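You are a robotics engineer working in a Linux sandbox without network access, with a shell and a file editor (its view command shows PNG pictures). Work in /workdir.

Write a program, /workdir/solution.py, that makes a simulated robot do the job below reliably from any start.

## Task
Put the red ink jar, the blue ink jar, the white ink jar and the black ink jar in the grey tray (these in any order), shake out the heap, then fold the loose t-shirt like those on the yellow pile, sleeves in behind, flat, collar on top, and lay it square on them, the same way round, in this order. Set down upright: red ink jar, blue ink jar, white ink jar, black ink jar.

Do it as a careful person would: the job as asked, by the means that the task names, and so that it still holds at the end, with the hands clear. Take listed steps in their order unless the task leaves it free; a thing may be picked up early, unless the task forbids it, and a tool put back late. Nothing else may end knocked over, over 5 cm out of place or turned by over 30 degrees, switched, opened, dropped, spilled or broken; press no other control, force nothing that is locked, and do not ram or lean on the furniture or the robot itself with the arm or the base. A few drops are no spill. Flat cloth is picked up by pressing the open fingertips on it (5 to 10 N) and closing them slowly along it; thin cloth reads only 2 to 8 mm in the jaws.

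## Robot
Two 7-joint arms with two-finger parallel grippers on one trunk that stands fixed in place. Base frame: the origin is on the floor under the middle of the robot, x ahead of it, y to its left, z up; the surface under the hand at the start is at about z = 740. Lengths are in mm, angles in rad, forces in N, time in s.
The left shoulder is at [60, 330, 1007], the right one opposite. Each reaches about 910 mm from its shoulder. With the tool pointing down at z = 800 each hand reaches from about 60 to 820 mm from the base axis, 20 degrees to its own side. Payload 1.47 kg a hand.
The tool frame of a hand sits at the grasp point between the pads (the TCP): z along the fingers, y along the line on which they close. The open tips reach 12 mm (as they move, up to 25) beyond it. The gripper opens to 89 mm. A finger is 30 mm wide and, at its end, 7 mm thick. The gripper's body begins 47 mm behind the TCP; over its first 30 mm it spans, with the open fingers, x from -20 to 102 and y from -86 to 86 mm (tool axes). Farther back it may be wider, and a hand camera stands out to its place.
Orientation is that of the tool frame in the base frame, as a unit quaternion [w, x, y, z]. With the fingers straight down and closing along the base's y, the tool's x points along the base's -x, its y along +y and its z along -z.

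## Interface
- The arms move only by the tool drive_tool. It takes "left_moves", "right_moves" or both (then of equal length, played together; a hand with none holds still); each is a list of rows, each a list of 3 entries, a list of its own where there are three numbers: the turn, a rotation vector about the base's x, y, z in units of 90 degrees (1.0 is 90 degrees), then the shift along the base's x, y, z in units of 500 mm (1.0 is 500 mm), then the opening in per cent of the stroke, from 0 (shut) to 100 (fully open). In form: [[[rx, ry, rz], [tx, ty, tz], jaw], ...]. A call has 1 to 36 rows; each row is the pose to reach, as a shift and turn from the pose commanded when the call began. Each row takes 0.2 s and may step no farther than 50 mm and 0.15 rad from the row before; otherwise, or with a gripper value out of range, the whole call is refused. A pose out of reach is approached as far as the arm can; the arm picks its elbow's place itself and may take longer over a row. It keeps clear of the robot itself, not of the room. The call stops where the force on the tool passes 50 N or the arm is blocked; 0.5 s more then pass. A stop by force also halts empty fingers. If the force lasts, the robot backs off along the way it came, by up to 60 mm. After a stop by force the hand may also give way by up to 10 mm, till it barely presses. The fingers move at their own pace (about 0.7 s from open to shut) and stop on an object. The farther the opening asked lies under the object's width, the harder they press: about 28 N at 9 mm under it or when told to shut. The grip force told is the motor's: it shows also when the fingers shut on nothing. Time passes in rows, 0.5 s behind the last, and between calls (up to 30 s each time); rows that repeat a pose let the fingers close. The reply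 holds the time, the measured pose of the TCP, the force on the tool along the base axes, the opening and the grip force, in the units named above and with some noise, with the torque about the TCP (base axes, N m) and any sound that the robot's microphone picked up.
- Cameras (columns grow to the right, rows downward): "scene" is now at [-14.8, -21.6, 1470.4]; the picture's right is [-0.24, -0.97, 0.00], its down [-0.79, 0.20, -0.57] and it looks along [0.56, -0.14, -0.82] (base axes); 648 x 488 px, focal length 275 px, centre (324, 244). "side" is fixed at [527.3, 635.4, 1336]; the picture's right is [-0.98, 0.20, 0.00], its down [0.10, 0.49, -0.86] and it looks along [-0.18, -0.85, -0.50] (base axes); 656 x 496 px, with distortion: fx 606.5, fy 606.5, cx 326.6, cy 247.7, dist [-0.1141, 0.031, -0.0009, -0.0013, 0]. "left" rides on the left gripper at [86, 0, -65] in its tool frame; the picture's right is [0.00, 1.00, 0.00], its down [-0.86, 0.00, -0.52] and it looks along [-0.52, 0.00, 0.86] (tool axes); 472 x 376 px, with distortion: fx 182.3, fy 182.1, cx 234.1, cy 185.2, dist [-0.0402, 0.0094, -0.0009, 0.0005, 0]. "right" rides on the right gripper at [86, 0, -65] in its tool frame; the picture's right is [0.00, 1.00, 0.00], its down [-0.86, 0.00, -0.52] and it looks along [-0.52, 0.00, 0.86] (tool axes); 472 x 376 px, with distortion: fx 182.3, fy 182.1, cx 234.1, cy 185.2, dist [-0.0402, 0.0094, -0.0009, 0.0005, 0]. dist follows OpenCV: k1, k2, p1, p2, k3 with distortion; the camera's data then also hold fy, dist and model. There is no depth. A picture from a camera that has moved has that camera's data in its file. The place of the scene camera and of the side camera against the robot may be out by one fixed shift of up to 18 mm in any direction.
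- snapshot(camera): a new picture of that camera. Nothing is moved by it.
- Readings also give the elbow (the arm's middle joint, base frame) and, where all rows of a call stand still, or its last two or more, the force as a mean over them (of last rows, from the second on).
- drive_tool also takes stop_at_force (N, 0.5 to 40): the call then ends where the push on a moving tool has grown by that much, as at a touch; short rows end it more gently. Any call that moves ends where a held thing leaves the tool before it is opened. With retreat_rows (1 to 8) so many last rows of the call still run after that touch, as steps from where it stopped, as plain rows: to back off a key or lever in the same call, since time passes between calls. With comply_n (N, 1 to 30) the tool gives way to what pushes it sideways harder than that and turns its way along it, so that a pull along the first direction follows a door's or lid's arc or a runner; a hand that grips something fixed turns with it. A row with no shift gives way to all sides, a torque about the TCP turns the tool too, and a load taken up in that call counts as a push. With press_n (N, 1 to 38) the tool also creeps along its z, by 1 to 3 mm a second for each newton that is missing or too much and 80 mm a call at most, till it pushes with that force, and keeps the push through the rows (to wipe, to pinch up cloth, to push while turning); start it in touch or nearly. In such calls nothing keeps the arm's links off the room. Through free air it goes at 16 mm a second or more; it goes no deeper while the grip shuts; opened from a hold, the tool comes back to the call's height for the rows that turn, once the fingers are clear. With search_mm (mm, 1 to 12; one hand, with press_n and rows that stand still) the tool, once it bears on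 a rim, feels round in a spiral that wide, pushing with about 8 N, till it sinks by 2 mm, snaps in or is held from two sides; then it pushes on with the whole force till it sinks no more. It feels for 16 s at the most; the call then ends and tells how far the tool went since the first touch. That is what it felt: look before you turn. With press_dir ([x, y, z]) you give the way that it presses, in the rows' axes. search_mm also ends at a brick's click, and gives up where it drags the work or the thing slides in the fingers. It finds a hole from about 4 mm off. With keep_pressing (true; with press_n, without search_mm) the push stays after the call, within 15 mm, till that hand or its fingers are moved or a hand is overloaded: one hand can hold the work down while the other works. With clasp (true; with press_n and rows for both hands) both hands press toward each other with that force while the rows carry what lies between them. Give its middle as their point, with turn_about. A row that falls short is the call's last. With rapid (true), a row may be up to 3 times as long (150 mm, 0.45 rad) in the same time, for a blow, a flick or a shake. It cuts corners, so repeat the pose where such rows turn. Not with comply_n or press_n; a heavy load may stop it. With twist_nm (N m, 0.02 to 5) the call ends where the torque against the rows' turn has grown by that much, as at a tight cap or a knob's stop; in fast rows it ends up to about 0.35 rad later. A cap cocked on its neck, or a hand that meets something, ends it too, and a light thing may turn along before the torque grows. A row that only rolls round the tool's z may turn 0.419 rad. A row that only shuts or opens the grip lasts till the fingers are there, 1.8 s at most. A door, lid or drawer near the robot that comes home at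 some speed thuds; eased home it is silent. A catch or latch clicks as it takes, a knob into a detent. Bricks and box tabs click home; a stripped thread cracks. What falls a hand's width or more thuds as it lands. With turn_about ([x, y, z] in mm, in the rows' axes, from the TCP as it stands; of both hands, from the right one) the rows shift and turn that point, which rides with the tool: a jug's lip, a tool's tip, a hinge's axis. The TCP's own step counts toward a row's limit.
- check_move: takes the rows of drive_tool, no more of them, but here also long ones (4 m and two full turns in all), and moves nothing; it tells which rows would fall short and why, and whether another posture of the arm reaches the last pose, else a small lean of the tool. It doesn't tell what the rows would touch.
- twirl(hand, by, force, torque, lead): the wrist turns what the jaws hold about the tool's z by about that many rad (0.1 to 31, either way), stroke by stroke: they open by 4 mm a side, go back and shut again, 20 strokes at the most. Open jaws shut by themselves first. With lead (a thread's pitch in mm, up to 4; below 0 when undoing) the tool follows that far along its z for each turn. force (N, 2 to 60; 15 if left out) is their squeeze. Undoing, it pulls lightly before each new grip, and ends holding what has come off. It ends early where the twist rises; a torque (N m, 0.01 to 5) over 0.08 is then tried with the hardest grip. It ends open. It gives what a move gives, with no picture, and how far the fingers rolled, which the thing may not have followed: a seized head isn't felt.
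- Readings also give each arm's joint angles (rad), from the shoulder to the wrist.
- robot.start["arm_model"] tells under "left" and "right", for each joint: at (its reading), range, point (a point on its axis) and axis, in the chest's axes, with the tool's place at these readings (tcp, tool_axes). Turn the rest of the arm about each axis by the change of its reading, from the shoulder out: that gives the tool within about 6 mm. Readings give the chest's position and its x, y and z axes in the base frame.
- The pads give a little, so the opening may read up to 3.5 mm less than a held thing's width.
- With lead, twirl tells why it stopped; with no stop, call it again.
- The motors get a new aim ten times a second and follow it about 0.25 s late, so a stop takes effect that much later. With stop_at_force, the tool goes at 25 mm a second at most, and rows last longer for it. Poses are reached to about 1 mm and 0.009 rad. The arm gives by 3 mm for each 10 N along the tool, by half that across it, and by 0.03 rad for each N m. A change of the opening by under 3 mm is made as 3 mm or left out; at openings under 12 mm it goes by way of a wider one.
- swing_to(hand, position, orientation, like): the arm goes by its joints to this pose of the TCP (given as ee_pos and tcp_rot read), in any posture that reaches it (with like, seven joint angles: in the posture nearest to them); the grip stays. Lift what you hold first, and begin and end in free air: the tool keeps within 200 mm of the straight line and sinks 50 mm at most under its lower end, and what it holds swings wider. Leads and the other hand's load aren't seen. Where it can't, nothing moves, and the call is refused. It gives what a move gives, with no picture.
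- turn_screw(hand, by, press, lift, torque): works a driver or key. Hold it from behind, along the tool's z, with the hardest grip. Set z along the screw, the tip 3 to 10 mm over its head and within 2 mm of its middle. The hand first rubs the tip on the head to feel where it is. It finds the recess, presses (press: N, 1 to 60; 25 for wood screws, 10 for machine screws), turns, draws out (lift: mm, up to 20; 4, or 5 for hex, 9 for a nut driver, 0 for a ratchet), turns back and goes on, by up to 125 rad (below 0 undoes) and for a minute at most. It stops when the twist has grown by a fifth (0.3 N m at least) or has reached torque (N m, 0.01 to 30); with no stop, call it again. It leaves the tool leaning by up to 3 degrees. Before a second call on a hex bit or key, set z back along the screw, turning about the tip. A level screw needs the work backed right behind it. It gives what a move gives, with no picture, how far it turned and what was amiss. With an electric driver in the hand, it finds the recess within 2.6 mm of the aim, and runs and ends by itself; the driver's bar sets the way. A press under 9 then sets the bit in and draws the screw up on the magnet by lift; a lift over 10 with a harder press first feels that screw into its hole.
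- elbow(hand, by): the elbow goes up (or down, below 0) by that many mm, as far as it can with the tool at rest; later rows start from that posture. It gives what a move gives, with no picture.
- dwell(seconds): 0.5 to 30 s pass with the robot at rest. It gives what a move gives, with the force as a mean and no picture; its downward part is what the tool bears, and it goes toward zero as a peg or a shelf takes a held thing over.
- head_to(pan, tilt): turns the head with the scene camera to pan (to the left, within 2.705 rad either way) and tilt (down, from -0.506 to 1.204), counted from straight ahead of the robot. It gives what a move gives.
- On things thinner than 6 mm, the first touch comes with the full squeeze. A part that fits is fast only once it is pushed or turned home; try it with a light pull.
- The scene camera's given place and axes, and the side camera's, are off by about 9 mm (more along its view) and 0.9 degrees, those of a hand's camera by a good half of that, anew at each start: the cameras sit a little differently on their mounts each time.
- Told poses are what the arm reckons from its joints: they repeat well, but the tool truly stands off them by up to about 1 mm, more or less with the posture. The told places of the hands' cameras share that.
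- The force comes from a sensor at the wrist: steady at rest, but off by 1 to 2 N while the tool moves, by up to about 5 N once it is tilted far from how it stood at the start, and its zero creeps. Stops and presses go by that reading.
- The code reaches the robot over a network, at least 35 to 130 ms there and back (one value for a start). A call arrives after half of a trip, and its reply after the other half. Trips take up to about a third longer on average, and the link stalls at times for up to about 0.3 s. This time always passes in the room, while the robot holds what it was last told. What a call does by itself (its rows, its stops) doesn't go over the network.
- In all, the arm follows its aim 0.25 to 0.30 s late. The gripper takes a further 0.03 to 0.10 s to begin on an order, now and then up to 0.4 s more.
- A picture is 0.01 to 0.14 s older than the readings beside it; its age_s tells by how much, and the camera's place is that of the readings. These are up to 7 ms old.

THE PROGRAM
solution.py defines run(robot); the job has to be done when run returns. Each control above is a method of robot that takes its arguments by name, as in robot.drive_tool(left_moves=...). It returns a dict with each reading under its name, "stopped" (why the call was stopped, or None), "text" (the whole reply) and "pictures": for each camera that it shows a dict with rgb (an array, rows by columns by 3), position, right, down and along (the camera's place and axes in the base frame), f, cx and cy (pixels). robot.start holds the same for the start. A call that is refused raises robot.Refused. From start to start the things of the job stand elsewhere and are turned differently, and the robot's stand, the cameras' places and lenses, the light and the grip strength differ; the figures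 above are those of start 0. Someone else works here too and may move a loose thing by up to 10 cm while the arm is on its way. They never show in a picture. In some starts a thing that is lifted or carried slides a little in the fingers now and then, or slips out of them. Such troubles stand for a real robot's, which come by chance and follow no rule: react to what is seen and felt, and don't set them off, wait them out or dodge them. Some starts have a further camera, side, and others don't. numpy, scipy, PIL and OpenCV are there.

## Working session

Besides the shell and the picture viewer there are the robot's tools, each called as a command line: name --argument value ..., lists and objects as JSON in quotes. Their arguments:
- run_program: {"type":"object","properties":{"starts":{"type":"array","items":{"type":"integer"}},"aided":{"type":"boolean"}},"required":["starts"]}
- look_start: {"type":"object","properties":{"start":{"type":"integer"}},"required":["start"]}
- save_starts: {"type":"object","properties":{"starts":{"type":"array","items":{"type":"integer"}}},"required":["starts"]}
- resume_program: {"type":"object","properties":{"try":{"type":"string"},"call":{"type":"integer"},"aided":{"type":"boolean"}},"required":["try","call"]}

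Start 0 reads:
time_s: 0.0
left_ee_pos: [462.6, 9.9, 1107.8]
left_tcp_rot: [0.0, 0.0, 1.0, 0.0]
left_ft_force: [0.0, 0.0, 0.0]
left_ft_torque: [0.0, 0.0, 0.0]
left_opening: 88.9
left_grip_force: 0.1
left_joint angles: [0.44, 0.147, 0.26, 1.464, -0.038, 1.536, -2.443]
left_elbow: [137.9, 278.0, 1289.0]
right_ee_pos: [408.1, -344.6, 1042.0]
right_tcp_rot: [0.0, 0.0, 1.0, 0.0]
right_ft_force: [0.0, 0.0, 0.0]
right_ft_torque: [0.0, 0.0, 0.0]
right_opening: 88.9
right_grip_force: 0.2
right_joint angles: [-1.065, -0.681, 0.761, 2.229, 0.452, 1.456, 2.656]
right_elbow: [17.0, -176.9, 1259.0]
chest position: [0.1, 0.0, 1006.9]
chest axes: [[1.0, 0.0004, 0.0], [-0.0004, 1.0, 0.0], [0.0, 0.0, 1.0]]
head pan, tilt: [-0.243, 0.96]
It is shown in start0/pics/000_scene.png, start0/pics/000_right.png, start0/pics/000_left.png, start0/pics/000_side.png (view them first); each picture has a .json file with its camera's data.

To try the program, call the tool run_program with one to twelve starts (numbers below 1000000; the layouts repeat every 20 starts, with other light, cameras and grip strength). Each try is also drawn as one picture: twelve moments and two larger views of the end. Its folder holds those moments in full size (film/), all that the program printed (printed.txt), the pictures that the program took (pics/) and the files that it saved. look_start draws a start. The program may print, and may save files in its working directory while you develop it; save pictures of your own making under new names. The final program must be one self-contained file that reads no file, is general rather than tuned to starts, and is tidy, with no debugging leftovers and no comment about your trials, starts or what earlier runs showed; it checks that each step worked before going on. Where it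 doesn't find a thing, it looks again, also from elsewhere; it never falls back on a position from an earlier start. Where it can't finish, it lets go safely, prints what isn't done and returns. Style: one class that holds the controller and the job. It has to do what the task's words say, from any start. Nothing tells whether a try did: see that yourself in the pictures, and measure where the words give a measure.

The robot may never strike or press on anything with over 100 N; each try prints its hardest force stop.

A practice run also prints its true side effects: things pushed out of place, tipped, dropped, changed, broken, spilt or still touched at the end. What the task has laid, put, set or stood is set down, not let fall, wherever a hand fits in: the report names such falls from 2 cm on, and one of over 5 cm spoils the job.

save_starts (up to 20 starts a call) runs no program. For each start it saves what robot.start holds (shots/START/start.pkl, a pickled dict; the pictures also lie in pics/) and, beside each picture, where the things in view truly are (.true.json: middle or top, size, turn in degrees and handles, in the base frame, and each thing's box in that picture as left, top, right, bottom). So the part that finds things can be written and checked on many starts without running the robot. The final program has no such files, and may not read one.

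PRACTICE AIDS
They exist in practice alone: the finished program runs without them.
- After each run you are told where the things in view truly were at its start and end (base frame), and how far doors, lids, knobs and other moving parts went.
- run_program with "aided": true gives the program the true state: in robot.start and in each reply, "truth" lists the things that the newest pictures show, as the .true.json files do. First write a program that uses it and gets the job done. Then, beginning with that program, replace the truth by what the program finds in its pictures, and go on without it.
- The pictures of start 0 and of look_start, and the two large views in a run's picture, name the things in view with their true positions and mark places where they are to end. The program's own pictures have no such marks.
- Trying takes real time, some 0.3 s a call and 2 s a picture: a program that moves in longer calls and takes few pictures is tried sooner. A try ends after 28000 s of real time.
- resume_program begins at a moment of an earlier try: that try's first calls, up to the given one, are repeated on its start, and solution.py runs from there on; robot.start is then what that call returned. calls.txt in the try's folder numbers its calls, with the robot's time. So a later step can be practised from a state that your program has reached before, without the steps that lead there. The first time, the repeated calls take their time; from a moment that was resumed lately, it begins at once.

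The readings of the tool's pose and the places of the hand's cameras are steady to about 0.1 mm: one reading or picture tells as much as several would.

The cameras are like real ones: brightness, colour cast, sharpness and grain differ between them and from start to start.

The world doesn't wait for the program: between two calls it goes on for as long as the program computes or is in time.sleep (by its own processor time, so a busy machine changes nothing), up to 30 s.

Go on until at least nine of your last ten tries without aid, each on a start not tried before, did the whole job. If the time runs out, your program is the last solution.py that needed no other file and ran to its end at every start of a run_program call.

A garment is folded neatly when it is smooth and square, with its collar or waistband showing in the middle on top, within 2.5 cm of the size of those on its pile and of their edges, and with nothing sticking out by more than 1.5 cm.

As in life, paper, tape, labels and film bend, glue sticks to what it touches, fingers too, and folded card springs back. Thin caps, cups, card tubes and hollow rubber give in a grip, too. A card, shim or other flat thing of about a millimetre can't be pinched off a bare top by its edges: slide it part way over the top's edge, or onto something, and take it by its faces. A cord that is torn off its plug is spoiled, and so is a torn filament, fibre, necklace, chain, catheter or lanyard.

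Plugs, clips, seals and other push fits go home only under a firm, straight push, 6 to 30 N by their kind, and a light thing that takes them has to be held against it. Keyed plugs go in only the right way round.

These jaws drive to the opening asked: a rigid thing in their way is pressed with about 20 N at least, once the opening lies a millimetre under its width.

```bash
cd /workdir && ls -laR . | head -50 && cat start0/pics/*.json && nproc && free -g && python3 -c "import sys, numpy, scipy, cv2, PIL; print(sys.version, numpy.__version__, scipy.__version__, cv2.__version__, PIL.__version__)"
```

```text
.:
total 16
drwxr-xr-x  4 agent agent 4096 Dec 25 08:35 .
drwxr-xr-x 22 root  root  4096 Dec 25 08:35 ..
drwxr-xr-x  2 agent agent 4096 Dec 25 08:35 pics
drwxr-xr-x  3 agent agent 4096 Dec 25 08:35 start0

./pics:
total 8
drwxr-xr-x 2 agent agent 4096 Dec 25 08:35 .
drwxr-xr-x 4 agent agent 4096 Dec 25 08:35 ..

./start0:
total 12
drwxr-xr-x 3 agent agent 4096 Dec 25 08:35 .
drwxr-xr-x 4 agent agent 4096 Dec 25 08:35 ..
drwxr-xr-x 2 agent agent 4096 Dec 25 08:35 pics

./start0/pics:
total 1256
drwxr-xr-x 2 agent agent   4096 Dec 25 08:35 .
drwxr-xr-x 3 agent agent   4096 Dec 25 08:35 ..
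-rw-r--r-- 1 agent agent    272 Jan  1  1970 000_left.json
-rw-r--r-- 1 agent agent 259355 Jan  1  1970 000_left.png
-rw-r--r-- 1 agent agent    273 Jan  1  1970 000_right.json
-rw-r--r-- 1 agent agent 204645 Jan  1  1970 000_right.png
-rw-r--r-- 1 agent agent    197 Jan  1  1970 000_scene.json
-rw-r--r-- 1 agent agent 374842 Jan  1  1970 000_scene.png
-rw-r--r-- 1 agent agent    274 Jan  1  1970 000_side.json
-rw-r--r-- 1 agent agent 416154 Jan  1  1970 000_side.png
{"position": [376.2, 9.8, 1172.2], "right": [-0.0006, 1.0, -0.0007], "down": [0.8558, 0.0008, 0.5173], "along": [0.5173, -0.0004, -0.8558], "f": 182.3, "cx": 234.1, "cy": 185.2, "fy": 182.1, "dist": [-0.0402, 0.0094, -0.0009, 0.0005, 0], "model": "radial", "age_s": 0.101}{"position": [322.9, -345.5, 1107.8], "right": [-0.0005, 1.0, -0.0009], "down": [0.856, 0.0009, 0.5171], "along": [0.5171, -0.0005, -0.856], "f": 182.3, "cx": 234.1, "cy": 185.2, "fy": 182.1, "dist": [-0.0402, 0.0094, -0.0009, 0.0005, 0], "model": "radial", "age_s": 0.087}{"position": [-14.8, -21.6, 1470.4], "right": [-0.2397, -0.9709, 0.0], "down": [-0.7948, 0.1962, -0.5743], "along": [0.5575, -0.1376, -0.8187], "f": 275.2, "cx": 324.0, "cy": 244.0, "age_s": 0.075}{"position": [527.3, 635.4, 1336.0], "right": [-0.979, 0.2037, 0.0], "down": [0.1028, 0.4943, -0.8632], "along": [-0.1758, -0.8451, -0.5048], "f": 606.5, "cx": 326.6, "cy": 247.7, "fy": 606.5, "dist": [-0.1141, 0.031, -0.0009, -0.0013, 0], "model": "radial", "age_s": 0.088}2
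               total        used        free      shared  buff/cache   available
Mem:               3           0           3           0           0           3
Swap:              0           0           0
3.13.15 (main, Aug  5 2026, 12:25:43) [GCC 15.3.0] 2.3.5 1.16.1 4.12.0 12.3.0
```

View /workdir/start0/pics/000_scene.png

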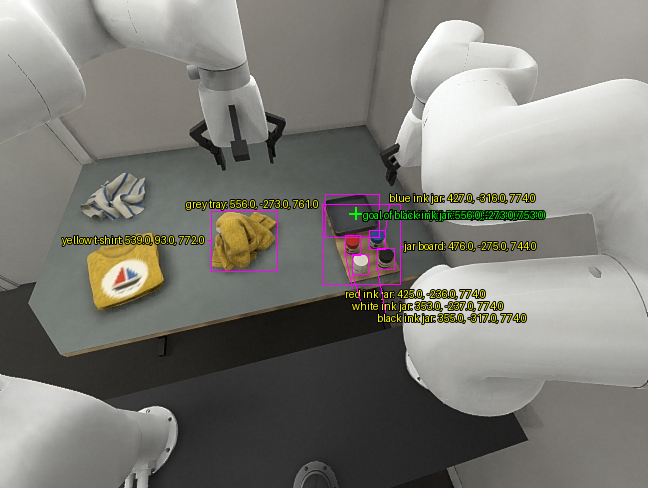

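View /workdir/start0/pics/000_right.png

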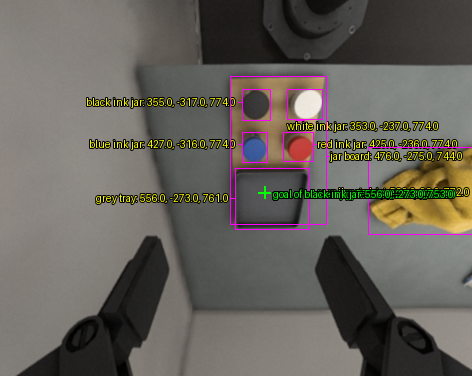

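View /workdir/start0/pics/000_left.png

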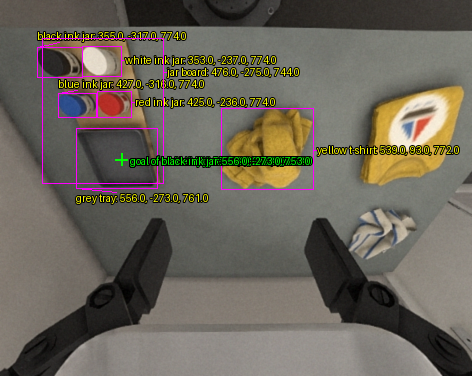

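View /workdir/start0/pics/000_side.png

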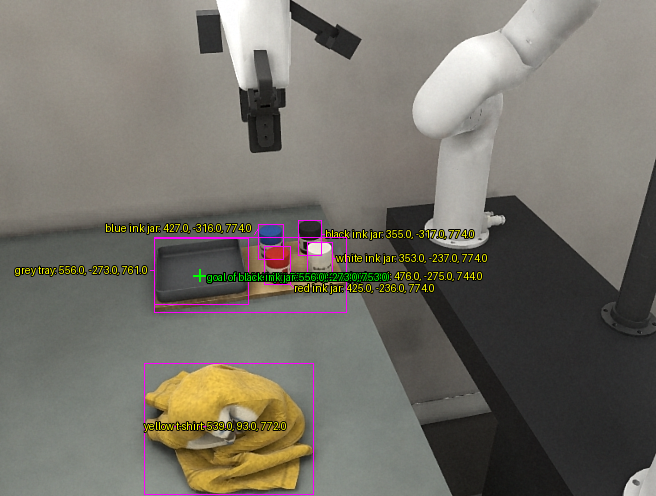

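save_starts --starts '[0,1,2,3,4,5,6,7,8,9,10,11,12,13,14,15,16,17,18,19]'

```text
shots/0: start.pkl, pics/000_scene.true.json, pics/000_right.true.json, pics/000_left.true.json, pics/000_side.true.json
shots/1: start.pkl, pics/000_scene.true.json, pics/000_right.true.json, pics/000_left.true.json, pics/000_side.true.json
shots/2: start.pkl, pics/000_scene.true.json, pics/000_right.true.json, pics/000_left.true.json, pics/000_side.true.json
shots/3: start.pkl, pics/000_scene.true.json, pics/000_right.true.json, pics/000_left.true.json, pics/000_side.true.json
shots/4: start.pkl, pics/000_scene.true.json, pics/000_right.true.json, pics/000_left.true.json, pics/000_side.true.json
shots/5: start.pkl, pics/000_scene.true.json, pics/000_right.true.json, pics/000_left.true.json, pics/000_side.true.json
shots/6: start.pkl, pics/000_scene.true.json, pics/000_right.true.json, pics/000_left.true.json, pics/000_side.true.json
shots/7: start.pkl, pics/000_scene.true.json, pics/000_right.true.json, pics/000_left.true.json, pics/000_side.true.json
shots/8: start.pkl, pics/000_scene.true.json, pics/000_right.true.json, pics/000_left.true.json, pics/000_side.true.json
shots/9: start.pkl, pics/000_scene.true.json, pics/000_right.true.json, pics/000_left.true.json, pics/000_side.true.json
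shots/10: start.pkl, pics/000_scene.true.json, pics/000_right.true.json, pics/000_left.true.json, pics/000_side.true.json
shots/11: start.pkl, pics/000_scene.true.json, pics/000_right.true.json, pics/000_left.true.json, pics/000_side.true.json
shots/12: start.pkl, pics/000_scene.true.json, pics/000_right.true.json, pics/000_left.true.json, pics/000_side.true.json
shots/13: start.pkl, pics/000_scene.true.json, pics/000_right.true.json, pics/000_left.true.json, pics/000_side.true.json
shots/14: start.pkl, pics/000_scene.true.json, pics/000_right.true.json, pics/000_left.true.json, pics/000_side.true.json
shots/15: start.pkl, pics/000_scene.true.json, pics/000_right.true.json, pics/000_left.true.json, pics/000_side.true.json
shots/16: start.pkl, pics/000_scene.true.json, pics/000_right.true.json, pics/000_left.true.json, pics/000_side.true.json
shots/17: start.pkl, pics/000_scene.true.json, pics/000_right.true.json, pics/000_left.true.json, pics/000_side.true.json
shots/18: start.pkl, pics/000_scene.true.json, pics/000_right.true.json, pics/000_left.true.json, pics/000_side.true.json
shots/19: start.pkl, pics/000_scene.true.json, pics/000_right.true.json, pics/000_left.true.json, pics/000_side.true.json
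```

look_start --start 1

```text
time_s: 0.0
left_ee_pos: [462.5, 15.9, 1077.4]
left_tcp_rot: [0.001, 0.0, 1.0, -0.001]
left_ft_force: [0.0, 0.0, 0.0]
left_ft_torque: [0.0, 0.0, 0.0]
left_opening: 88.7
left_grip_force: 0.1
left_joint angles: [0.463, 0.112, 0.215, 1.593, -0.024, 1.436, -2.461]
left_elbow: [130.1, 282.9, 1291.9]
right_ee_pos: [468.1, -407.1, 1081.2]
right_tcp_rot: [0.0, 0.0, 1.0, 0.0]
right_ft_force: [0.0, 0.0, 0.0]
right_ft_torque: [0.0, 0.0, 0.0]
right_opening: 88.7
right_grip_force: 0.2
right_joint angles: [-1.044, -0.302, 0.728, 1.936, 0.201, 1.436, 2.775]
right_elbow: [64.9, -268.9, 1298.0]
chest position: [-0.1, 0.1, 1007.0]
chest axes: [[1.0, 0.0, 0.0], [0.0, 1.0, 0.0], [0.0, 0.0, 1.0]]
head pan, tilt: [-0.082, 0.937]
pictures: runs/002_start1/pics/000_scene.png, runs/002_start1/pics/000_right.png, runs/002_start1/pics/000_left.png, runs/002_start1/pics/000_side.png
```

```bash
cd /workdir && cat shots/0/pics/000_scene.true.json; echo; cat shots/1/pics/000_scene.true.json; echo; python3 -c "
import pickle
s=pickle.load(open('shots/0/start.pkl','rb'))
for k,v in s.items():
    if k=='pictures':
        for c,p in v.items(): print(c,{a:(b if a!='rgb' else b.shape) for a,b in p.items()})
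    else: print(k,repr(v))
"
mkdir -p dev; cat > dev/mont.py <<'E'
import sys, cv2, numpy as np
def mont(files,out,cols=4,scale=1.0):
    ims=[cv2.imread(f) if isinstance(f,str) else f for f in files]
    ims=[cv2.resize(i,None,fx=scale,fy=scale,interpolation=cv2.INTER_AREA if scale<1 else cv2.INTER_CUBIC) for i in ims]
    h=max(i.shape[0] for i in ims); w=max(i.shape[1] for i in ims)
    rows=(len(ims)+cols-1)//cols
    M=np.zeros((rows*h,cols*w,3),np.uint8)
    for k,i in enumerate(ims):
        r,c=divmod(k,cols); M[r*h:r*h+i.shape[0],c*w:c*w+i.shape[1]]=i
        if isinstance(files[k],str): cv2.putText(M,files[k][-28:],(c*w+3,r*h+14),0,0.45,(0,255,0),1)
    cv2.imwrite(out,M)
if __name__=='__main__':
    mont(sys.argv[4:],sys.argv[1],int(sys.argv[2]),float(sys.argv[3]))
E
python3 dev/mont.py dev/m1.png 3 1 shots/{0,1,2,3,4,5,6,7,8}/pics/000_scene.png
python3 dev/mont.py dev/m2.png 4 0.8 shots/{9,10,11,12,13,14,15,16,17,18,19}/pics/000_scene.png
```

```text
{"time_s": 0.0, "things": [{"name": "red ink jar", "centre": [425.0, -236.0, 774.0], "size": [42.0, 42.0, 51.0], "yaw": -179.0, "tilt": 0, "foot_top_z": [749.0, 800.0], "box": [345, 235, 360, 255]}, {"name": "jar tray", "top": [556.0, -273.0, 753.0], "size": [144.0, 144.0], "yaw": -89.0}, {"name": "blue ink jar", "centre": [427.0, -316.0, 774.0], "size": [42.0, 42.0, 51.0], "yaw": -139.0, "tilt": 0, "foot_top_z": [749.0, 800.0], "box": [369, 230, 385, 249]}, {"name": "white ink jar", "centre": [353.0, -237.0, 774.0], "size": [42.0, 42.0, 51.0], "yaw": -99.0, "tilt": 0, "foot_top_z": [749.0, 800.0], "box": [352, 254, 368, 274]}, {"name": "black ink jar", "centre": [355.0, -317.0, 774.0], "size": [42.0, 42.0, 51.0], "yaw": -59.0, "tilt": 0, "foot_top_z": [749.0, 800.0], "box": [377, 248, 394, 269]}, {"name": "yellow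 t-shirt", "centre": [539.0, 93.0, 772.0], "corners": [[438.0, 144.0, 744.0], [587.0, -24.0, 748.0], [638.0, 49.0, 742.0], [468.0, 193.0, 744.0]], "top_z": 851.0, "own_corners": [[460.0, 89.0, 741.0], [532.0, 97.0, 741.0], [588.0, -5.0, 741.0], [484.0, 170.0, 741.0]], "lies_open": 0.21, "neck": [623.0, 71.0, 745.0], "box": [211, 211, 277, 271]}, {"name": "jar board", "centre": [476.0, -275.0, 744.0], "size": [160.0, 320.0, 9.0], "yaw": -89.0, "tilt": 0, "foot_top_z": [740.0, 749.0], "box": [322, 204, 400, 284]}, {"name": "grey tray", "centre": [556.0, -273.0, 761.0], "size": [150.0, 150.0, 25.0], "yaw": -89.0, "tilt": 0, "foot_top_z": [749.0, 774.0], "box": [325, 194, 379, 237]}]}
{"time_s": 0.0, "things": [{"name": "red ink jar", "centre": [438.0, -223.0, 774.0], "size": [42.0, 42.0, 51.0], "yaw": 175.0, "tilt": 0, "foot_top_z": [749.0, 800.0], "box": [380, 243, 397, 264]}, {"name": "jar tray", "top": [564.0, -274.0, 753.0], "size": [144.0, 144.0], "yaw": -95.0}, {"name": "blue ink jar", "centre": [431.0, -303.0, 774.0], "size": [42.0, 42.0, 51.0], "yaw": -145.0, "tilt": 0, "foot_top_z": [749.0, 800.0], "box": [407, 243, 426, 264]}, {"name": "white ink jar", "centre": [366.0, -217.0, 774.0], "size": [42.0, 42.0, 51.0], "yaw": -105.0, "tilt": 0, "foot_top_z": [749.0, 800.0], "box": [383, 264, 402, 286]}, {"name": "black ink jar", "centre": [359.0, -297.0, 774.0], "size": [42.0, 42.0, 51.0], "yaw": -65.0, "tilt": 0, "foot_top_z": [749.0, 800.0], "box": [412, 264, 431, 285]}, {"name": "yellow t-shirt", "centre": [539.0, 93.0, 772.0], "corners": [[438.0, 144.0, 744.0], [587.0, -24.0, 748.0], [638.0, 49.0, 742.0], [468.0, 193.0, 744.0]], "top_z": 851.0, "own_corners": [[460.0, 89.0, 741.0], [532.0, 97.0, 741.0], [588.0, -5.0, 741.0], [484.0, 170.0, 741.0]], "lies_open": 0.21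, "neck": [623.0, 71.0, 745.0], "box": [249, 209, 317, 269]}, {"name": "jar board", "centre": [484.0, -267.0, 744.0], "size": [160.0, 320.0, 9.0], "yaw": -95.0, "tilt": 0, "foot_top_z": [740.0, 749.0], "box": [367, 208, 436, 293]}, {"name": "grey tray", "centre": [564.0, -274.0, 761.0], "size": [150.0, 150.0, 25.0], "yaw": -95.0, "tilt": 0, "foot_top_z": [749.0, 774.0], "box": [370, 203, 423, 243]}]}
stopped None
text 'time_s: 0.0\nleft_ee_pos: [462.6, 9.9, 1107.8]\nleft_tcp_rot: [0.0, 0.0, 1.0, 0.0]\nleft_ft_force: [0.0, 0.0, 0.0]\nleft_ft_torque: [0.0, 0.0, 0.0]\nleft_opening: 88.9\nleft_grip_force: 0.1\nleft_joint angles: [0.44, 0.147, 0.26, 1.464, -0.038, 1.536, -2.443]\nleft_elbow: [137.9, 278.0, 1289.0]\nright_ee_pos: [408.1, -344.6, 1042.0]\nright_tcp_rot: [0.0, 0.0, 1.0, 0.0]\nright_ft_force: [0.0, 0.0, 0.0]\nright_ft_torque: [0.0, 0.0, 0.0]\nright_opening: 88.9\nright_grip_force: 0.2\nright_joint angles: [-1.065, -0.681, 0.761, 2.229, 0.452, 1.456, 2.656]\nright_elbow: [17.0, -176.9, 1259.0]\nchest position: [0.1, 0.0, 1006.9]\nchest axes: [[1.0, 0.0004, 0.0], [-0.0004, 1.0, 0.0], [0.0, 0.0, 1.0]]\nhead pan, tilt: [-0.243, 0.96]'
time_s 0.0
left_ee_pos [462.6, 9.9, 1107.8]
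left_tcp_rot [0.0, 0.0, 1.0, 0.0]
left_ft_force [0.0, 0.0, 0.0]
left_ft_torque [0.0, 0.0, 0.0]
left_opening 88.9
left_grip_force 0.1
left_joint angles [0.44, 0.147, 0.26, 1.464, -0.038, 1.536, -2.443]
left_elbow [137.9, 278.0, 1289.0]
right_ee_pos [408.1, -344.6, 1042.0]
right_tcp_rot [0.0, 0.0, 1.0, 0.0]
right_ft_force [0.0, 0.0, 0.0]
right_ft_torque [0.0, 0.0, 0.0]
right_opening 88.9
right_grip_force 0.2
right_joint angles [-1.065, -0.681, 0.761, 2.229, 0.452, 1.456, 2.656]
right_elbow [17.0, -176.9, 1259.0]
chest position [0.1, 0.0, 1006.9]
chest axes [[1.0, 0.0004, 0.0], [-0.0004, 1.0, 0.0], [0.0, 0.0, 1.0]]
head pan, tilt [-0.243, 0.96]
scene {'position': array([ -14.8,  -21.6, 1470.4]), 'right': array([-0.2397, -0.9709,  0.    ]), 'down': array([-0.7948,  0.1962, -0.5743]), 'along': array([ 0.5575, -0.1376, -0.8187]), 'f': 275.2, 'cx': 324.0, 'cy': 244.0, 'age_s': 0.075, 'rgb': (488, 648, 3)}
right {'position': array([ 322.9, -345.5, 1107.8]), 'right': array([-5.e-04,  1.e+00, -9.e-04]), 'down': array([0.856 , 0.0009, 0.5171]), 'along': array([ 5.171e-01, -5.000e-04, -8.560e-01]), 'f': 182.3, 'cx': 234.1, 'cy': 185.2, 'fy': 182.1, 'dist': array([-0.0402,  0.0094, -0.0009,  0.0005,  0.    ]), 'model': 'radial', 'age_s': 0.087, 'rgb': (376, 472, 3)}
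left {'position': array([ 376.2,    9.8, 1172.2]), 'right': array([-6.e-04,  1.e+00, -7.e-04]), 'down': array([8.558e-01, 8.000e-04, 5.173e-01]), 'along': array([ 5.173e-01, -4.000e-04, -8.558e-01]), 'f': 182.3, 'cx': 234.1, 'cy': 185.2, 'fy': 182.1, 'dist': array([-0.0402,  0.0094, -0.0009,  0.0005,  0.    ]), 'model': 'radial', 'age_s': 0.101, 'rgb': (376, 472, 3)}
side {'position': array([ 527.3,  635.4, 1336. ]), 'right': array([-0.979 ,  0.2037,  0.    ]), 'down': array([ 0.1028,  0.4943, -0.8632]), 'along': array([-0.1758, -0.8451, -0.5048]), 'f': 606.5, 'cx': 326.6, 'cy': 247.7, 'fy': 606.5, 'dist': array([-0.1141,  0.031 , -0.0009, -0.0013,  0.    ]), 'model': 'radial', 'age_s': 0.088, 'rgb': (496, 656, 3)}
arm_model {'left': {'at': [0.4393, 0.14626, 0.25988, 1.46468, -0.0377, 1.53554, -2.44329], 'range': [[-3.05433, 3.05433], [-2.02458, 2.05949], [-3.05433, 3.05433], [-0.05236, 3.15905], [-3.05433, 3.05433], [-1.65806, 3.10669], [-3.05433, 3.05433]], 'point': [[60.0, 330.0, 0.0], [60.0, 330.0, 0.0], [98.7, 311.8, 289.9], [138.3, 278.3, 282.5], [404.6, 58.8, 347.8], [404.6, 58.8, 347.8], [462.8, 10.0, 250.7]], 'axis': [[0.0, 0.0, -1.0], [0.4253, 0.905, 0.0], [-0.1319, 0.062, -0.9893], [0.6411, 0.7665, -0.0375], [-0.7657, 0.6422, 0.0354], [0.6426, 0.7662, 0.0002], [0.0, -0.0003, 1.0]], 'slides': [False, False, False, False, False, False, False], 'tcp': [462.8, 10.0, 100.9], 'tool_axes': [[-1.0, -0.0004, 0.0], [-0.0004, 1.0, 0.0003], [0.0, 0.0003, -1.0]]}, 'right': {'at': [-1.06535, -0.68033, 0.76044, 2.22896, 0.45187, 1.4556, 2.65709], 'range': [[-3.05433, 3.05433], [-2.02458, 2.05949], [-3.05433, 3.05433], [-0.05236, 3.15905], [-3.05433, 3.05433], [-1.65806, 3.10669], [-3.05433, 3.05433]], 'point': [[60.0, -330.0, 0.0], [60.0, -330.0, 0.0], [-29.3, -168.7, 227.8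], [16.7, -177.1, 251.7], [340.7, -309.3, 281.6], [340.7, -309.3, 281.6], [408.0, -344.7, 184.7]], 'axis': [[0.0, 0.0, 1.0], [0.875, 0.4842, 0.0], [-0.3046, 0.5504, 0.7773], [0.3746, 0.8196, -0.4336], [0.8791, -0.4625, -0.1148], [0.4656, 0.885, 0.0002], [0.0003, 0.0001, -1.0]], 'slides': [False, False, False, False, False, False, False], 'tcp': [408.0, -344.6, 34.9], 'tool_axes': [[-1.0, -0.0002, -0.0003], [-0.0002, 1.0, 0.0001], [0.0003, 0.0001, -1.0]]}}
```

View /workdir/dev/m1.png

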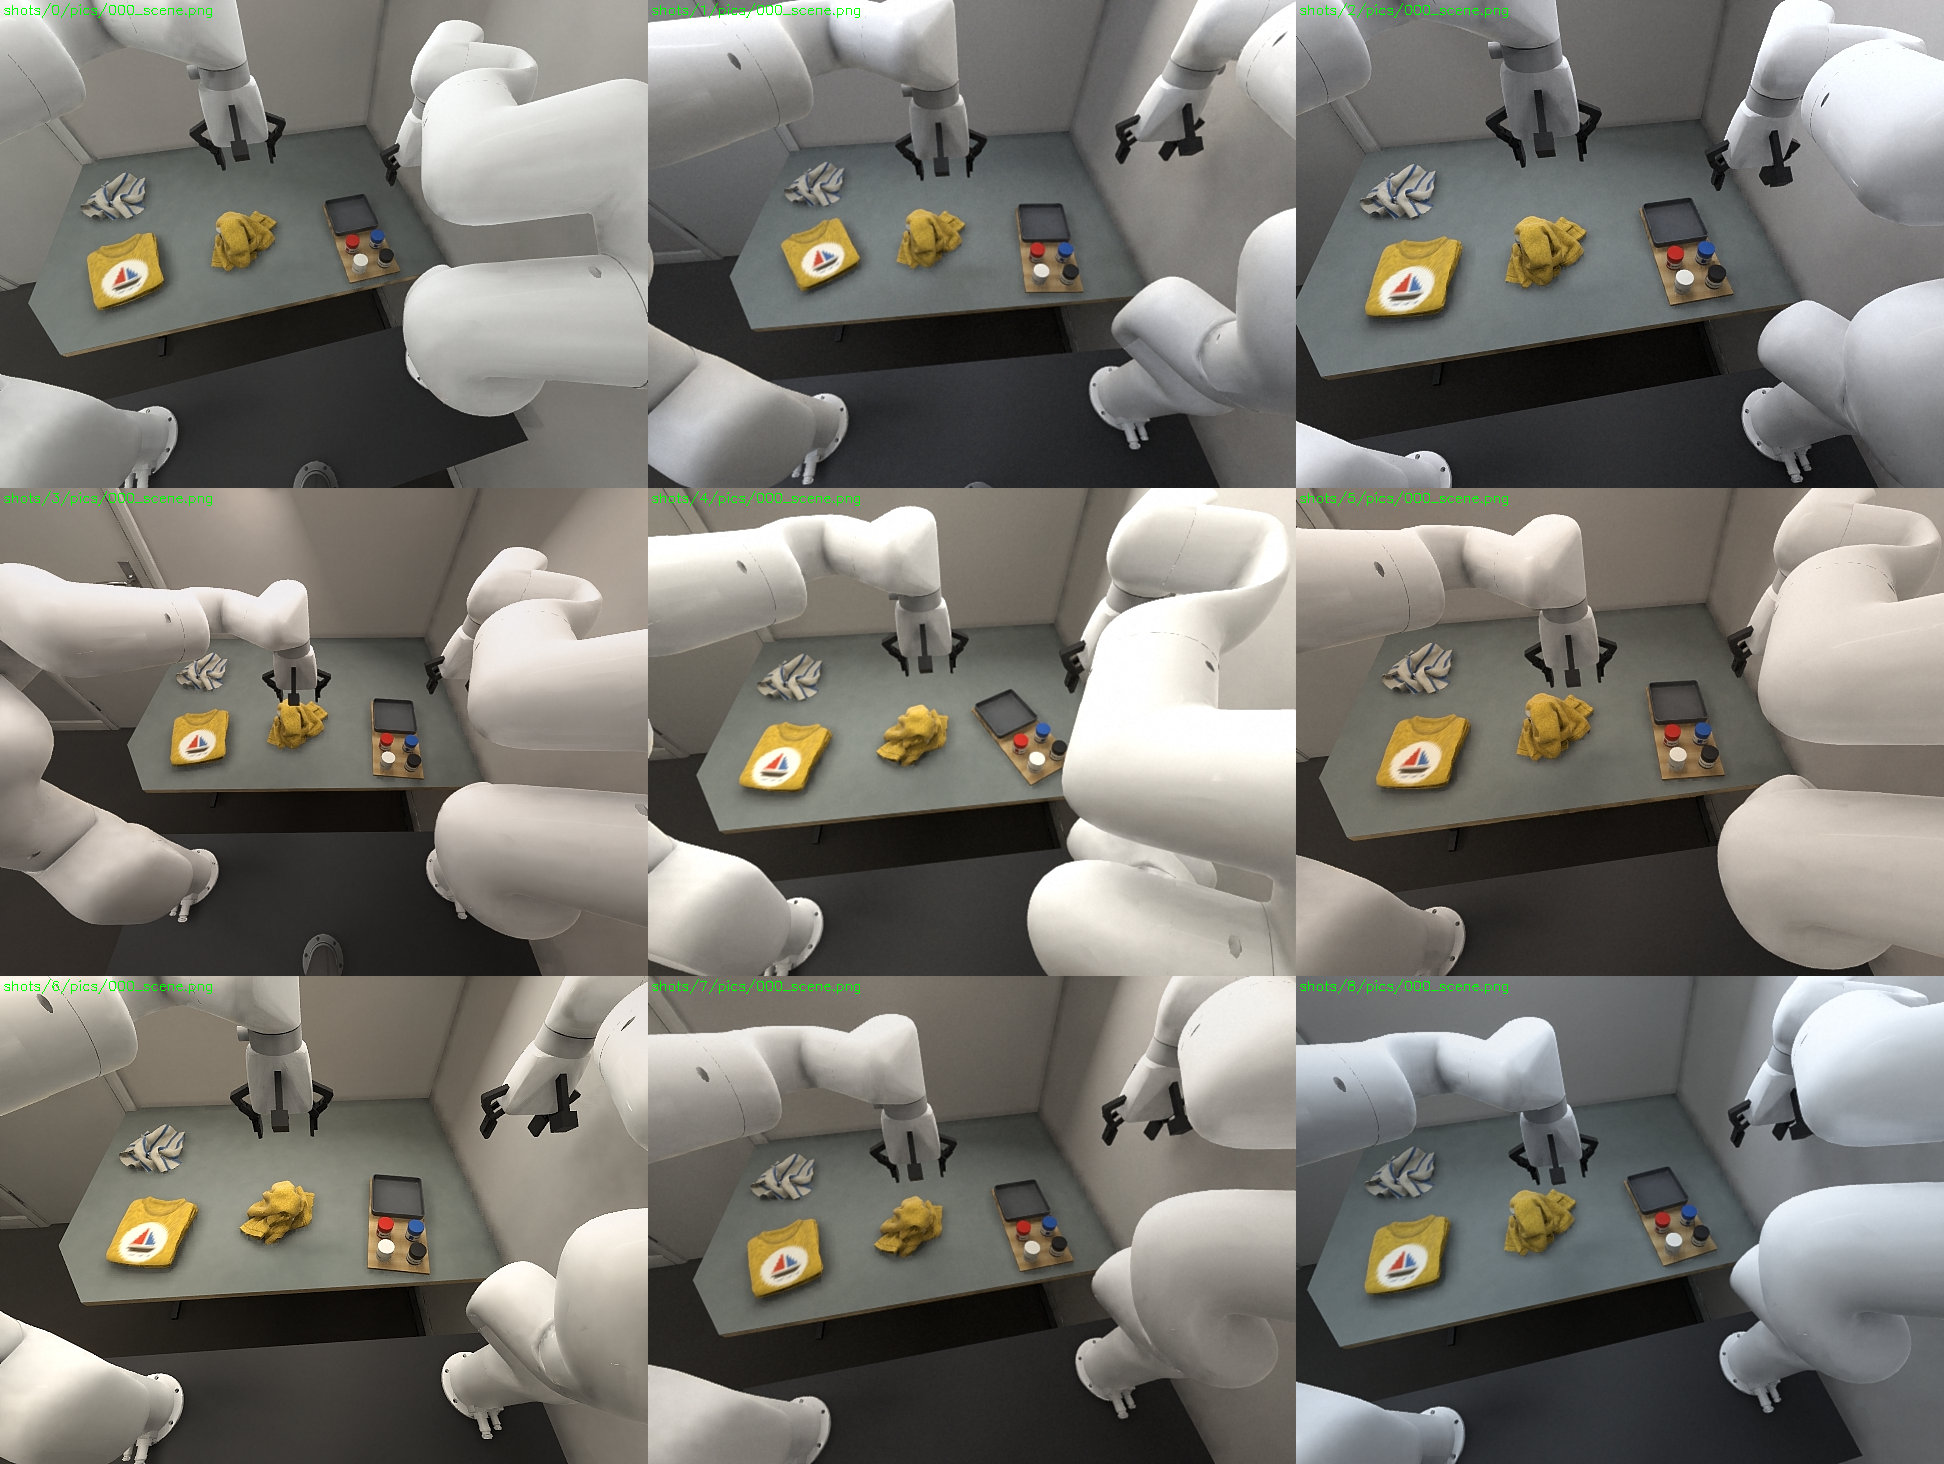

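View /workdir/dev/m2.png

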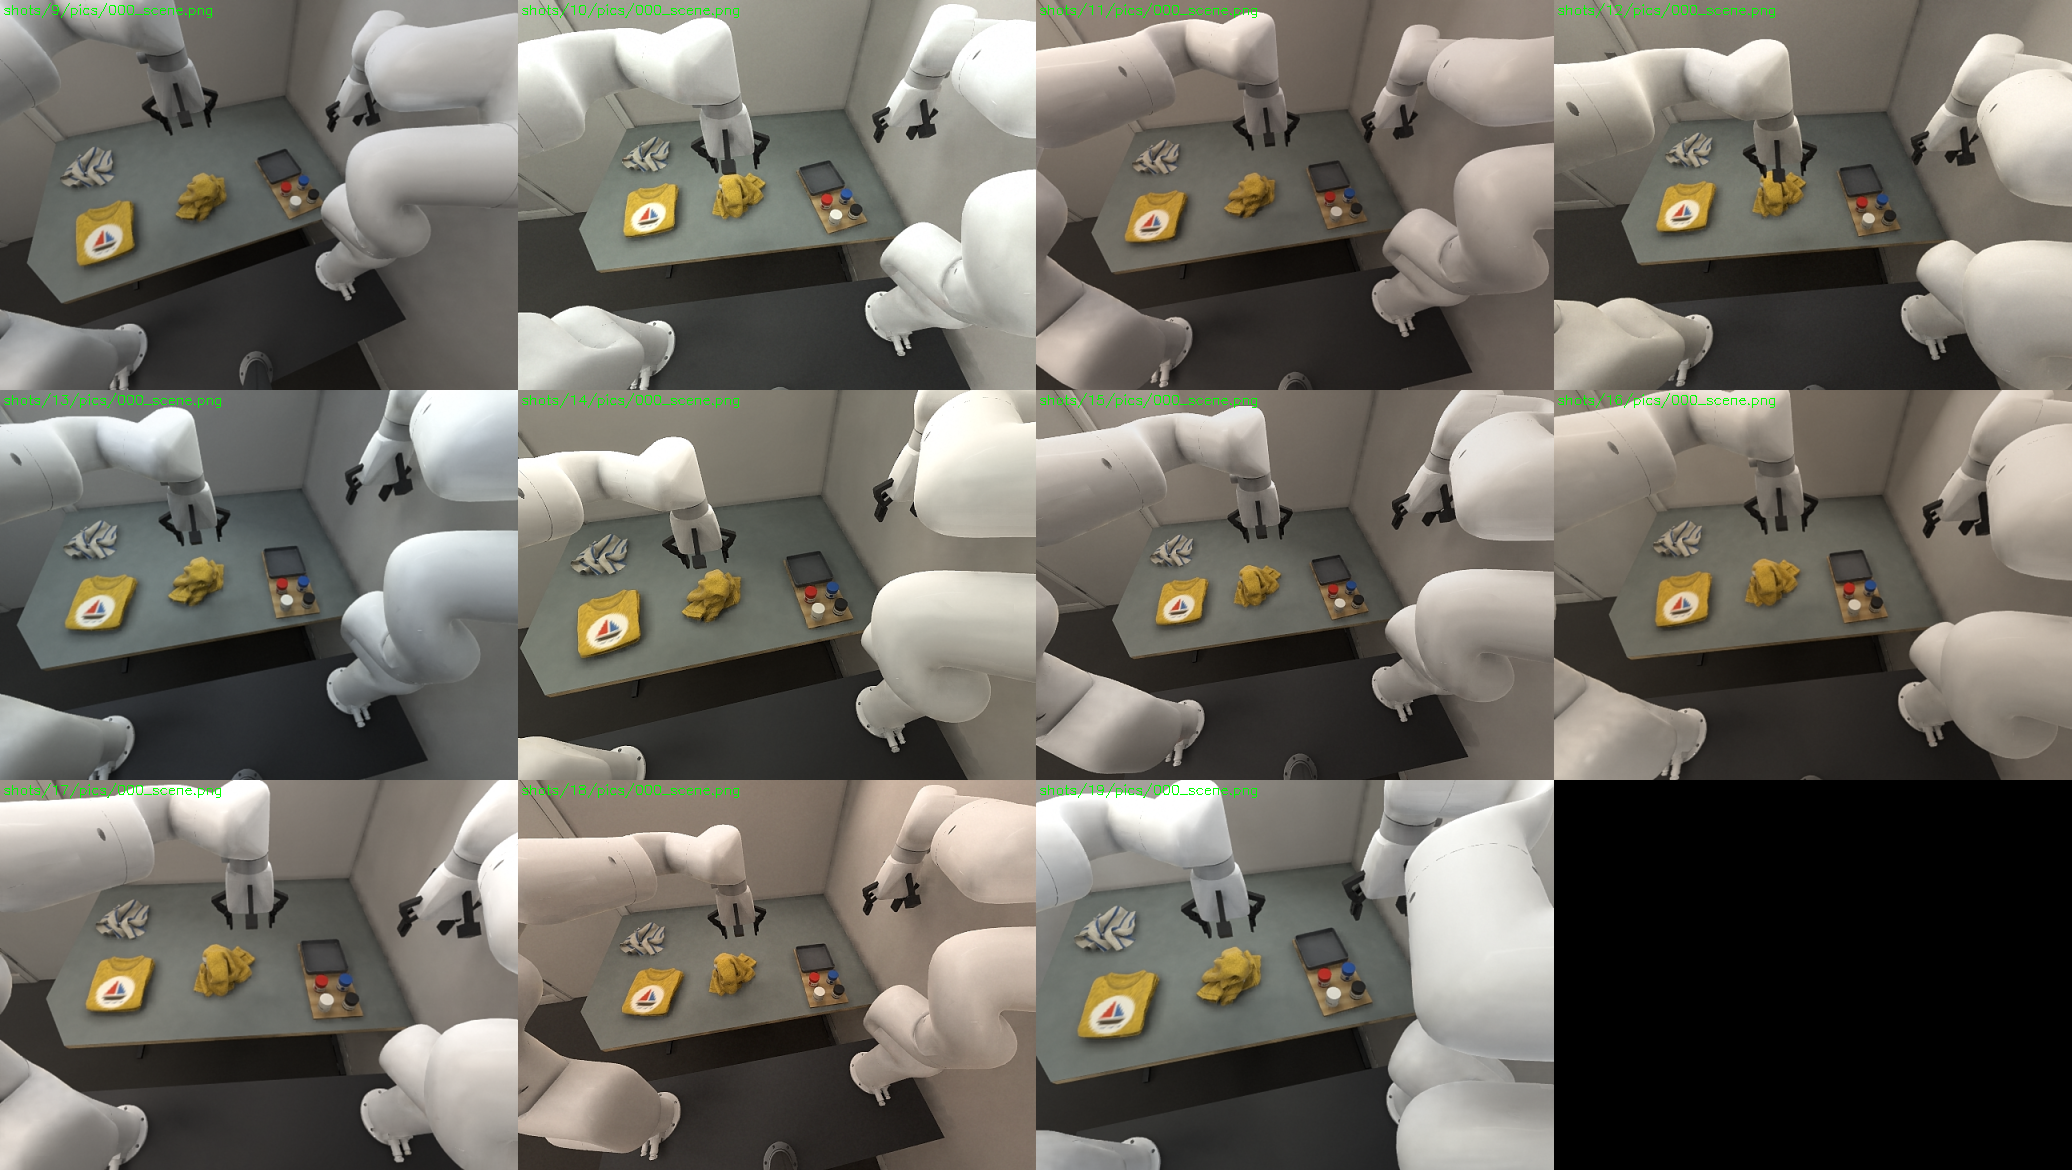

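```bash
cd /workdir && python3 -c "
import json,pickle,glob
for s in range(20):
    T={}
    for f in glob.glob(f'shots/{s}/pics/*.true.json'):
        for t in json.load(open(f))['things']: T[t['name']]=t
    st=pickle.load(open(f'shots/{s}/start.pkl','rb'))
    sh=T['yellow t-shirt']
    print(s,list(T.keys()) if s==0 else len(T),'tray',T['grey tray']['centre'],T['grey tray']['yaw'],'shirt',sh['centre'],sh['neck'],sh['lies_open'],sh['top_z'])
    print('    ',{c:(p['rgb'].shape[:2],p['f'],p['position'].round().tolist()) for c,p in st['pictures'].items()}, st['left_ee_pos'],st['right_ee_pos'])
"
python3 dev/mont.py dev/m1.png 2 2 shots/{0,4}/pics/000_left.png shots/{0,4}/pics/000_side.png
```

```text
0 ['red ink jar', 'jar tray', 'blue ink jar', 'white ink jar', 'black ink jar', 'yellow t-shirt', 'jar board', 'grey tray'] tray [556.0, -273.0, 761.0] -89.0 shirt [539.0, 93.0, 772.0] [623.0, 71.0, 745.0] 0.21 851.0
     {'scene': ((488, 648), 275.2, [-15.0, -22.0, 1470.0]), 'right': ((376, 472), 182.3, [323.0, -346.0, 1108.0]), 'left': ((376, 472), 182.3, [376.0, 10.0, 1172.0]), 'side': ((496, 656), 606.5, [527.0, 635.0, 1336.0])} [462.6, 9.9, 1107.8] [408.1, -344.6, 1042.0]
1 8 tray [564.0, -274.0, 761.0] -95.0 shirt [539.0, 93.0, 772.0] [623.0, 71.0, 745.0] 0.21 851.0
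     {'scene': ((488, 648), 280.7, [-11.0, -7.0, 1472.0]), 'right': ((376, 472), 182.3, [381.0, -408.0, 1147.0]), 'left': ((376, 472), 182.3, [376.0, 16.0, 1142.0]), 'side': ((496, 656), 527.9, [885.0, -134.0, 1582.0])} [462.5, 15.9, 1077.4] [468.1, -407.1, 1081.2]
2 8 tray [577.0, -268.0, 761.0] -88.0 shirt [539.0, 93.0, 772.0] [623.0, 71.0, 745.0] 0.21 851.0
     {'scene': ((488, 648), 334.2, [-10.0, -14.0, 1474.0]), 'right': ((376, 472), 182.3, [346.0, -325.0, 1100.0]), 'left': ((376, 472), 182.3, [376.0, 23.0, 1174.0]), 'side': ((496, 656), 554.2, [874.0, -29.0, 1614.0])} [462.2, 22.6, 1109.7] [432.3, -323.9, 1034.1]
3 9 tray [568.0, -267.0, 761.0] -96.0 shirt [539.0, 93.0, 772.0] [623.0, 71.0, 745.0] 0.21 851.0
     {'scene': ((488, 648), 248.8, [-10.0, -2.0, 1473.0]), 'right': ((376, 472), 182.3, [343.0, -321.0, 1107.0]), 'left': ((376, 472), 182.3, [373.0, 61.0, 1047.0]), 'side': ((496, 656), 600.4, [932.0, 83.0, 1544.0])} [459.0, 60.7, 981.9] [428.0, -319.5, 1041.3]
4 8 tray [585.0, -207.0, 761.0] -66.0 shirt [533.0, 75.0, 772.0] [449.0, 97.0, 745.0] 0.2 851.0
     {'scene': ((488, 648), 295.9, [-10.0, -9.0, 1474.0]), 'right': ((376, 472), 182.3, [268.0, -298.0, 1168.0]), 'left': ((376, 472), 182.3, [404.0, 8.0, 1112.0]), 'side': ((496, 656), 606.5, [334.0, 592.0, 1345.0])} [490.1, 8.2, 1047.2] [353.2, -298.9, 1102.7]
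5 8 tray [573.0, -266.0, 761.0] -93.0 shirt [539.0, 93.0, 772.0] [623.0, 71.0, 745.0] 0.21 851.0
     {'scene': ((488, 648), 321.4, [-11.0, -12.0, 1473.0]), 'right': ((376, 472), 182.3, [308.0, -346.0, 1115.0]), 'left': ((376, 472), 182.3, [379.0, 8.0, 1062.0]), 'side': ((496, 656), 591.3, [919.0, 133.0, 1541.0])} [462.5, 8.6, 1002.8] [392.8, -344.8, 1049.4]
6 8 tray [564.0, -271.0, 761.0] -100.0 shirt [533.0, 75.0, 772.0] [449.0, 97.0, 745.0] 0.2 851.0
     {'scene': ((488, 648), 306.2, [-11.0, -7.0, 1472.0]), 'right': ((376, 472), 182.3, [361.0, -399.0, 1160.0]), 'left': ((376, 472), 182.3, [376.0, 28.0, 1166.0]), 'side': ((496, 656), 590.6, [931.0, 120.0, 1498.0])} [461.6, 27.8, 1101.9] [445.9, -400.4, 1093.6]
7 8 tray [569.0, -283.0, 761.0] -88.0 shirt [533.0, 75.0, 772.0] [449.0, 97.0, 745.0] 0.2 851.0
     {'scene': ((488, 648), 279.0, [-11.0, -17.0, 1474.0]), 'right': ((376, 472), 182.3, [338.0, -428.0, 1161.0]), 'left': ((376, 472), 182.3, [377.0, 18.0, 1096.0]), 'side': ((496, 656), 574.4, [901.0, 287.0, 1410.0])} [463.0, 17.4, 1031.5] [425.3, -428.8, 1094.6]
8 8 tray [570.0, -272.0, 761.0] -84.0 shirt [539.0, 93.0, 772.0] [623.0, 71.0, 745.0] 0.21 851.0
     {'scene': ((488, 648), 299.5, [-13.0, -21.0, 1472.0]), 'right': ((376, 472), 182.3, [345.0, -422.0, 1114.0]), 'left': ((376, 472), 182.3, [377.0, -4.0, 1067.0]), 'side': ((496, 656), 606.5, [894.0, 362.0, 1872.0])} [462.7, -3.7, 1002.7] [430.8, -423.5, 1048.6]
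9 8 tray [528.0, -317.0, 761.0] -84.0 shirt [483.0, 25.0, 772.0] [399.0, 47.0, 745.0] 0.2 851.0
     {'scene': ((488, 648), 266.4, [-20.0, -28.0, 1468.0]), 'right': ((376, 472), 182.3, [337.0, -477.0, 1091.0]), 'left': ((376, 472), 182.3, [377.0, -5.0, 1173.0]), 'side': ((496, 656), 567.4, [696.0, 391.0, 1423.0])} [463.1, -5.1, 1108.9] [425.3, -476.3, 1024.6]
10 8 tray [581.0, -257.0, 761.0] -79.0 shirt [539.0, 93.0, 772.0] [623.0, 71.0, 745.0] 0.21 851.0
     {'scene': ((488, 648), 273.6, [-10.0, -12.0, 1474.0]), 'right': ((376, 472), 182.3, [376.0, -399.0, 1121.0]), 'left': ((376, 472), 182.3, [302.0, 48.0, 1137.0]), 'side': ((496, 656), 583.6, [936.0, 44.0, 1541.0])} [388.8, 47.4, 1072.8] [463.4, -397.6, 1055.2]
11 8 tray [574.0, -258.0, 761.0] -86.0 shirt [533.0, 75.0, 772.0] [449.0, 97.0, 745.0] 0.2 851.0
     {'scene': ((488, 648), 269.9, [-11.0, -15.0, 1474.0]), 'right': ((376, 472), 182.3, [400.0, -380.0, 1096.0]), 'left': ((376, 472), 182.3, [375.0, -20.0, 1138.0]), 'side': ((496, 656), 511.9, [892.0, -186.0, 1572.0])} [462.1, -20.2, 1074.1] [484.9, -378.3, 1031.7]
12 8 tray [577.0, -251.0, 761.0] -84.0 shirt [539.0, 93.0, 772.0] [623.0, 71.0, 745.0] 0.21 851.0
     {'scene': ((488, 648), 272.6, [-10.0, -7.0, 1473.0]), 'right': ((376, 472), 182.3, [329.0, -374.0, 1103.0]), 'left': ((376, 472), 182.3, [303.0, 39.0, 1112.0]), 'side': ((496, 656), 555.4, [723.0, 390.0, 1505.0])} [389.8, 39.4, 1047.2] [414.7, -372.4, 1036.8]
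13 8 tray [563.0, -268.0, 761.0] -92.0 shirt [533.0, 75.0, 772.0] [449.0, 97.0, 745.0] 0.2 851.0
     {'scene': ((488, 648), 285.3, [-13.0, -17.0, 1471.0]), 'right': ((376, 472), 182.3, [371.0, -428.0, 1177.0]), 'left': ((376, 472), 182.3, [375.0, 27.0, 1097.0]), 'side': ((496, 656), 550.4, [858.0, 346.0, 1374.0])} [462.1, 26.7, 1032.5] [456.4, -426.1, 1111.8]
14 9 tray [578.0, -287.0, 761.0] -88.0 shirt [533.0, 75.0, 772.0] [449.0, 97.0, 745.0] 0.2 851.0
     {'scene': ((488, 648), 305.9, [-12.0, -21.0, 1473.0]), 'right': ((376, 472), 182.3, [327.0, -422.0, 1178.0]), 'left': ((376, 472), 182.3, [373.0, 55.0, 1070.0]), 'side': ((496, 656), 564.2, [832.0, 195.0, 1549.0])} [458.9, 54.7, 1005.8] [412.4, -423.2, 1112.4]
15 8 tray [571.0, -257.0, 761.0] -85.0 shirt [539.0, 93.0, 772.0] [623.0, 71.0, 745.0] 0.21 851.0
     {'scene': ((488, 648), 246.2, [-10.0, -14.0, 1474.0]), 'right': ((376, 472), 182.3, [344.0, -417.0, 1172.0]), 'left': ((376, 472), 182.3, [376.0, 17.0, 1152.0]), 'side': ((496, 656), 606.5, [879.0, 366.0, 1868.0])} [462.4, 17.7, 1087.4] [428.7, -416.3, 1106.4]
16 8 tray [582.0, -228.0, 761.0] -87.0 shirt [539.0, 93.0, 772.0] [623.0, 71.0, 745.0] 0.21 851.0
     {'scene': ((488, 648), 284.5, [-10.0, -10.0, 1473.0]), 'right': ((376, 472), 182.3, [322.0, -400.0, 1149.0]), 'left': ((376, 472), 182.3, [376.0, 7.0, 1150.0]), 'side': ((496, 656), 576.3, [468.0, 553.0, 1354.0])} [462.8, 8.0, 1085.4] [406.9, -400.3, 1083.0]
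17 8 tray [577.0, -273.0, 761.0] -90.0 shirt [539.0, 93.0, 772.0] [623.0, 71.0, 745.0] 0.21 851.0
     {'scene': ((488, 648), 313.5, [-11.0, -6.0, 1472.0]), 'right': ((376, 472), 182.3, [314.0, -408.0, 1126.0]), 'left': ((376, 472), 182.3, [376.0, -10.0, 1110.0]), 'side': ((496, 656), 562.0, [831.0, 369.0, 1425.0])} [462.7, -10.2, 1046.1] [401.2, -408.6, 1060.2]
18 8 tray [558.0, -289.0, 761.0] -91.0 shirt [539.0, 93.0, 772.0] [623.0, 71.0, 745.0] 0.21 851.0
     {'scene': ((488, 648), 249.0, [-10.0, -15.0, 1474.0]), 'right': ((376, 472), 182.3, [374.0, -429.0, 1146.0]), 'left': ((376, 472), 182.3, [408.0, 21.0, 1085.0]), 'side': ((496, 656), 537.9, [886.0, -131.0, 1578.0])} [495.0, 20.5, 1021.0] [461.3, -426.7, 1080.1]
19 8 tray [582.0, -233.0, 761.0] -84.0 shirt [533.0, 75.0, 772.0] [449.0, 97.0, 745.0] 0.2 851.0
     {'scene': ((488, 648), 335.4, [-12.0, -18.0, 1473.0]), 'right': ((376, 472), 182.3, [288.0, -270.0, 1172.0]), 'left': ((376, 472), 182.3, [375.0, 36.0, 1094.0]), 'side': ((496, 656), 606.5, [947.0, 661.0, 1649.0])} [461.6, 35.4, 1029.5] [376.5, -269.7, 1105.9]
```

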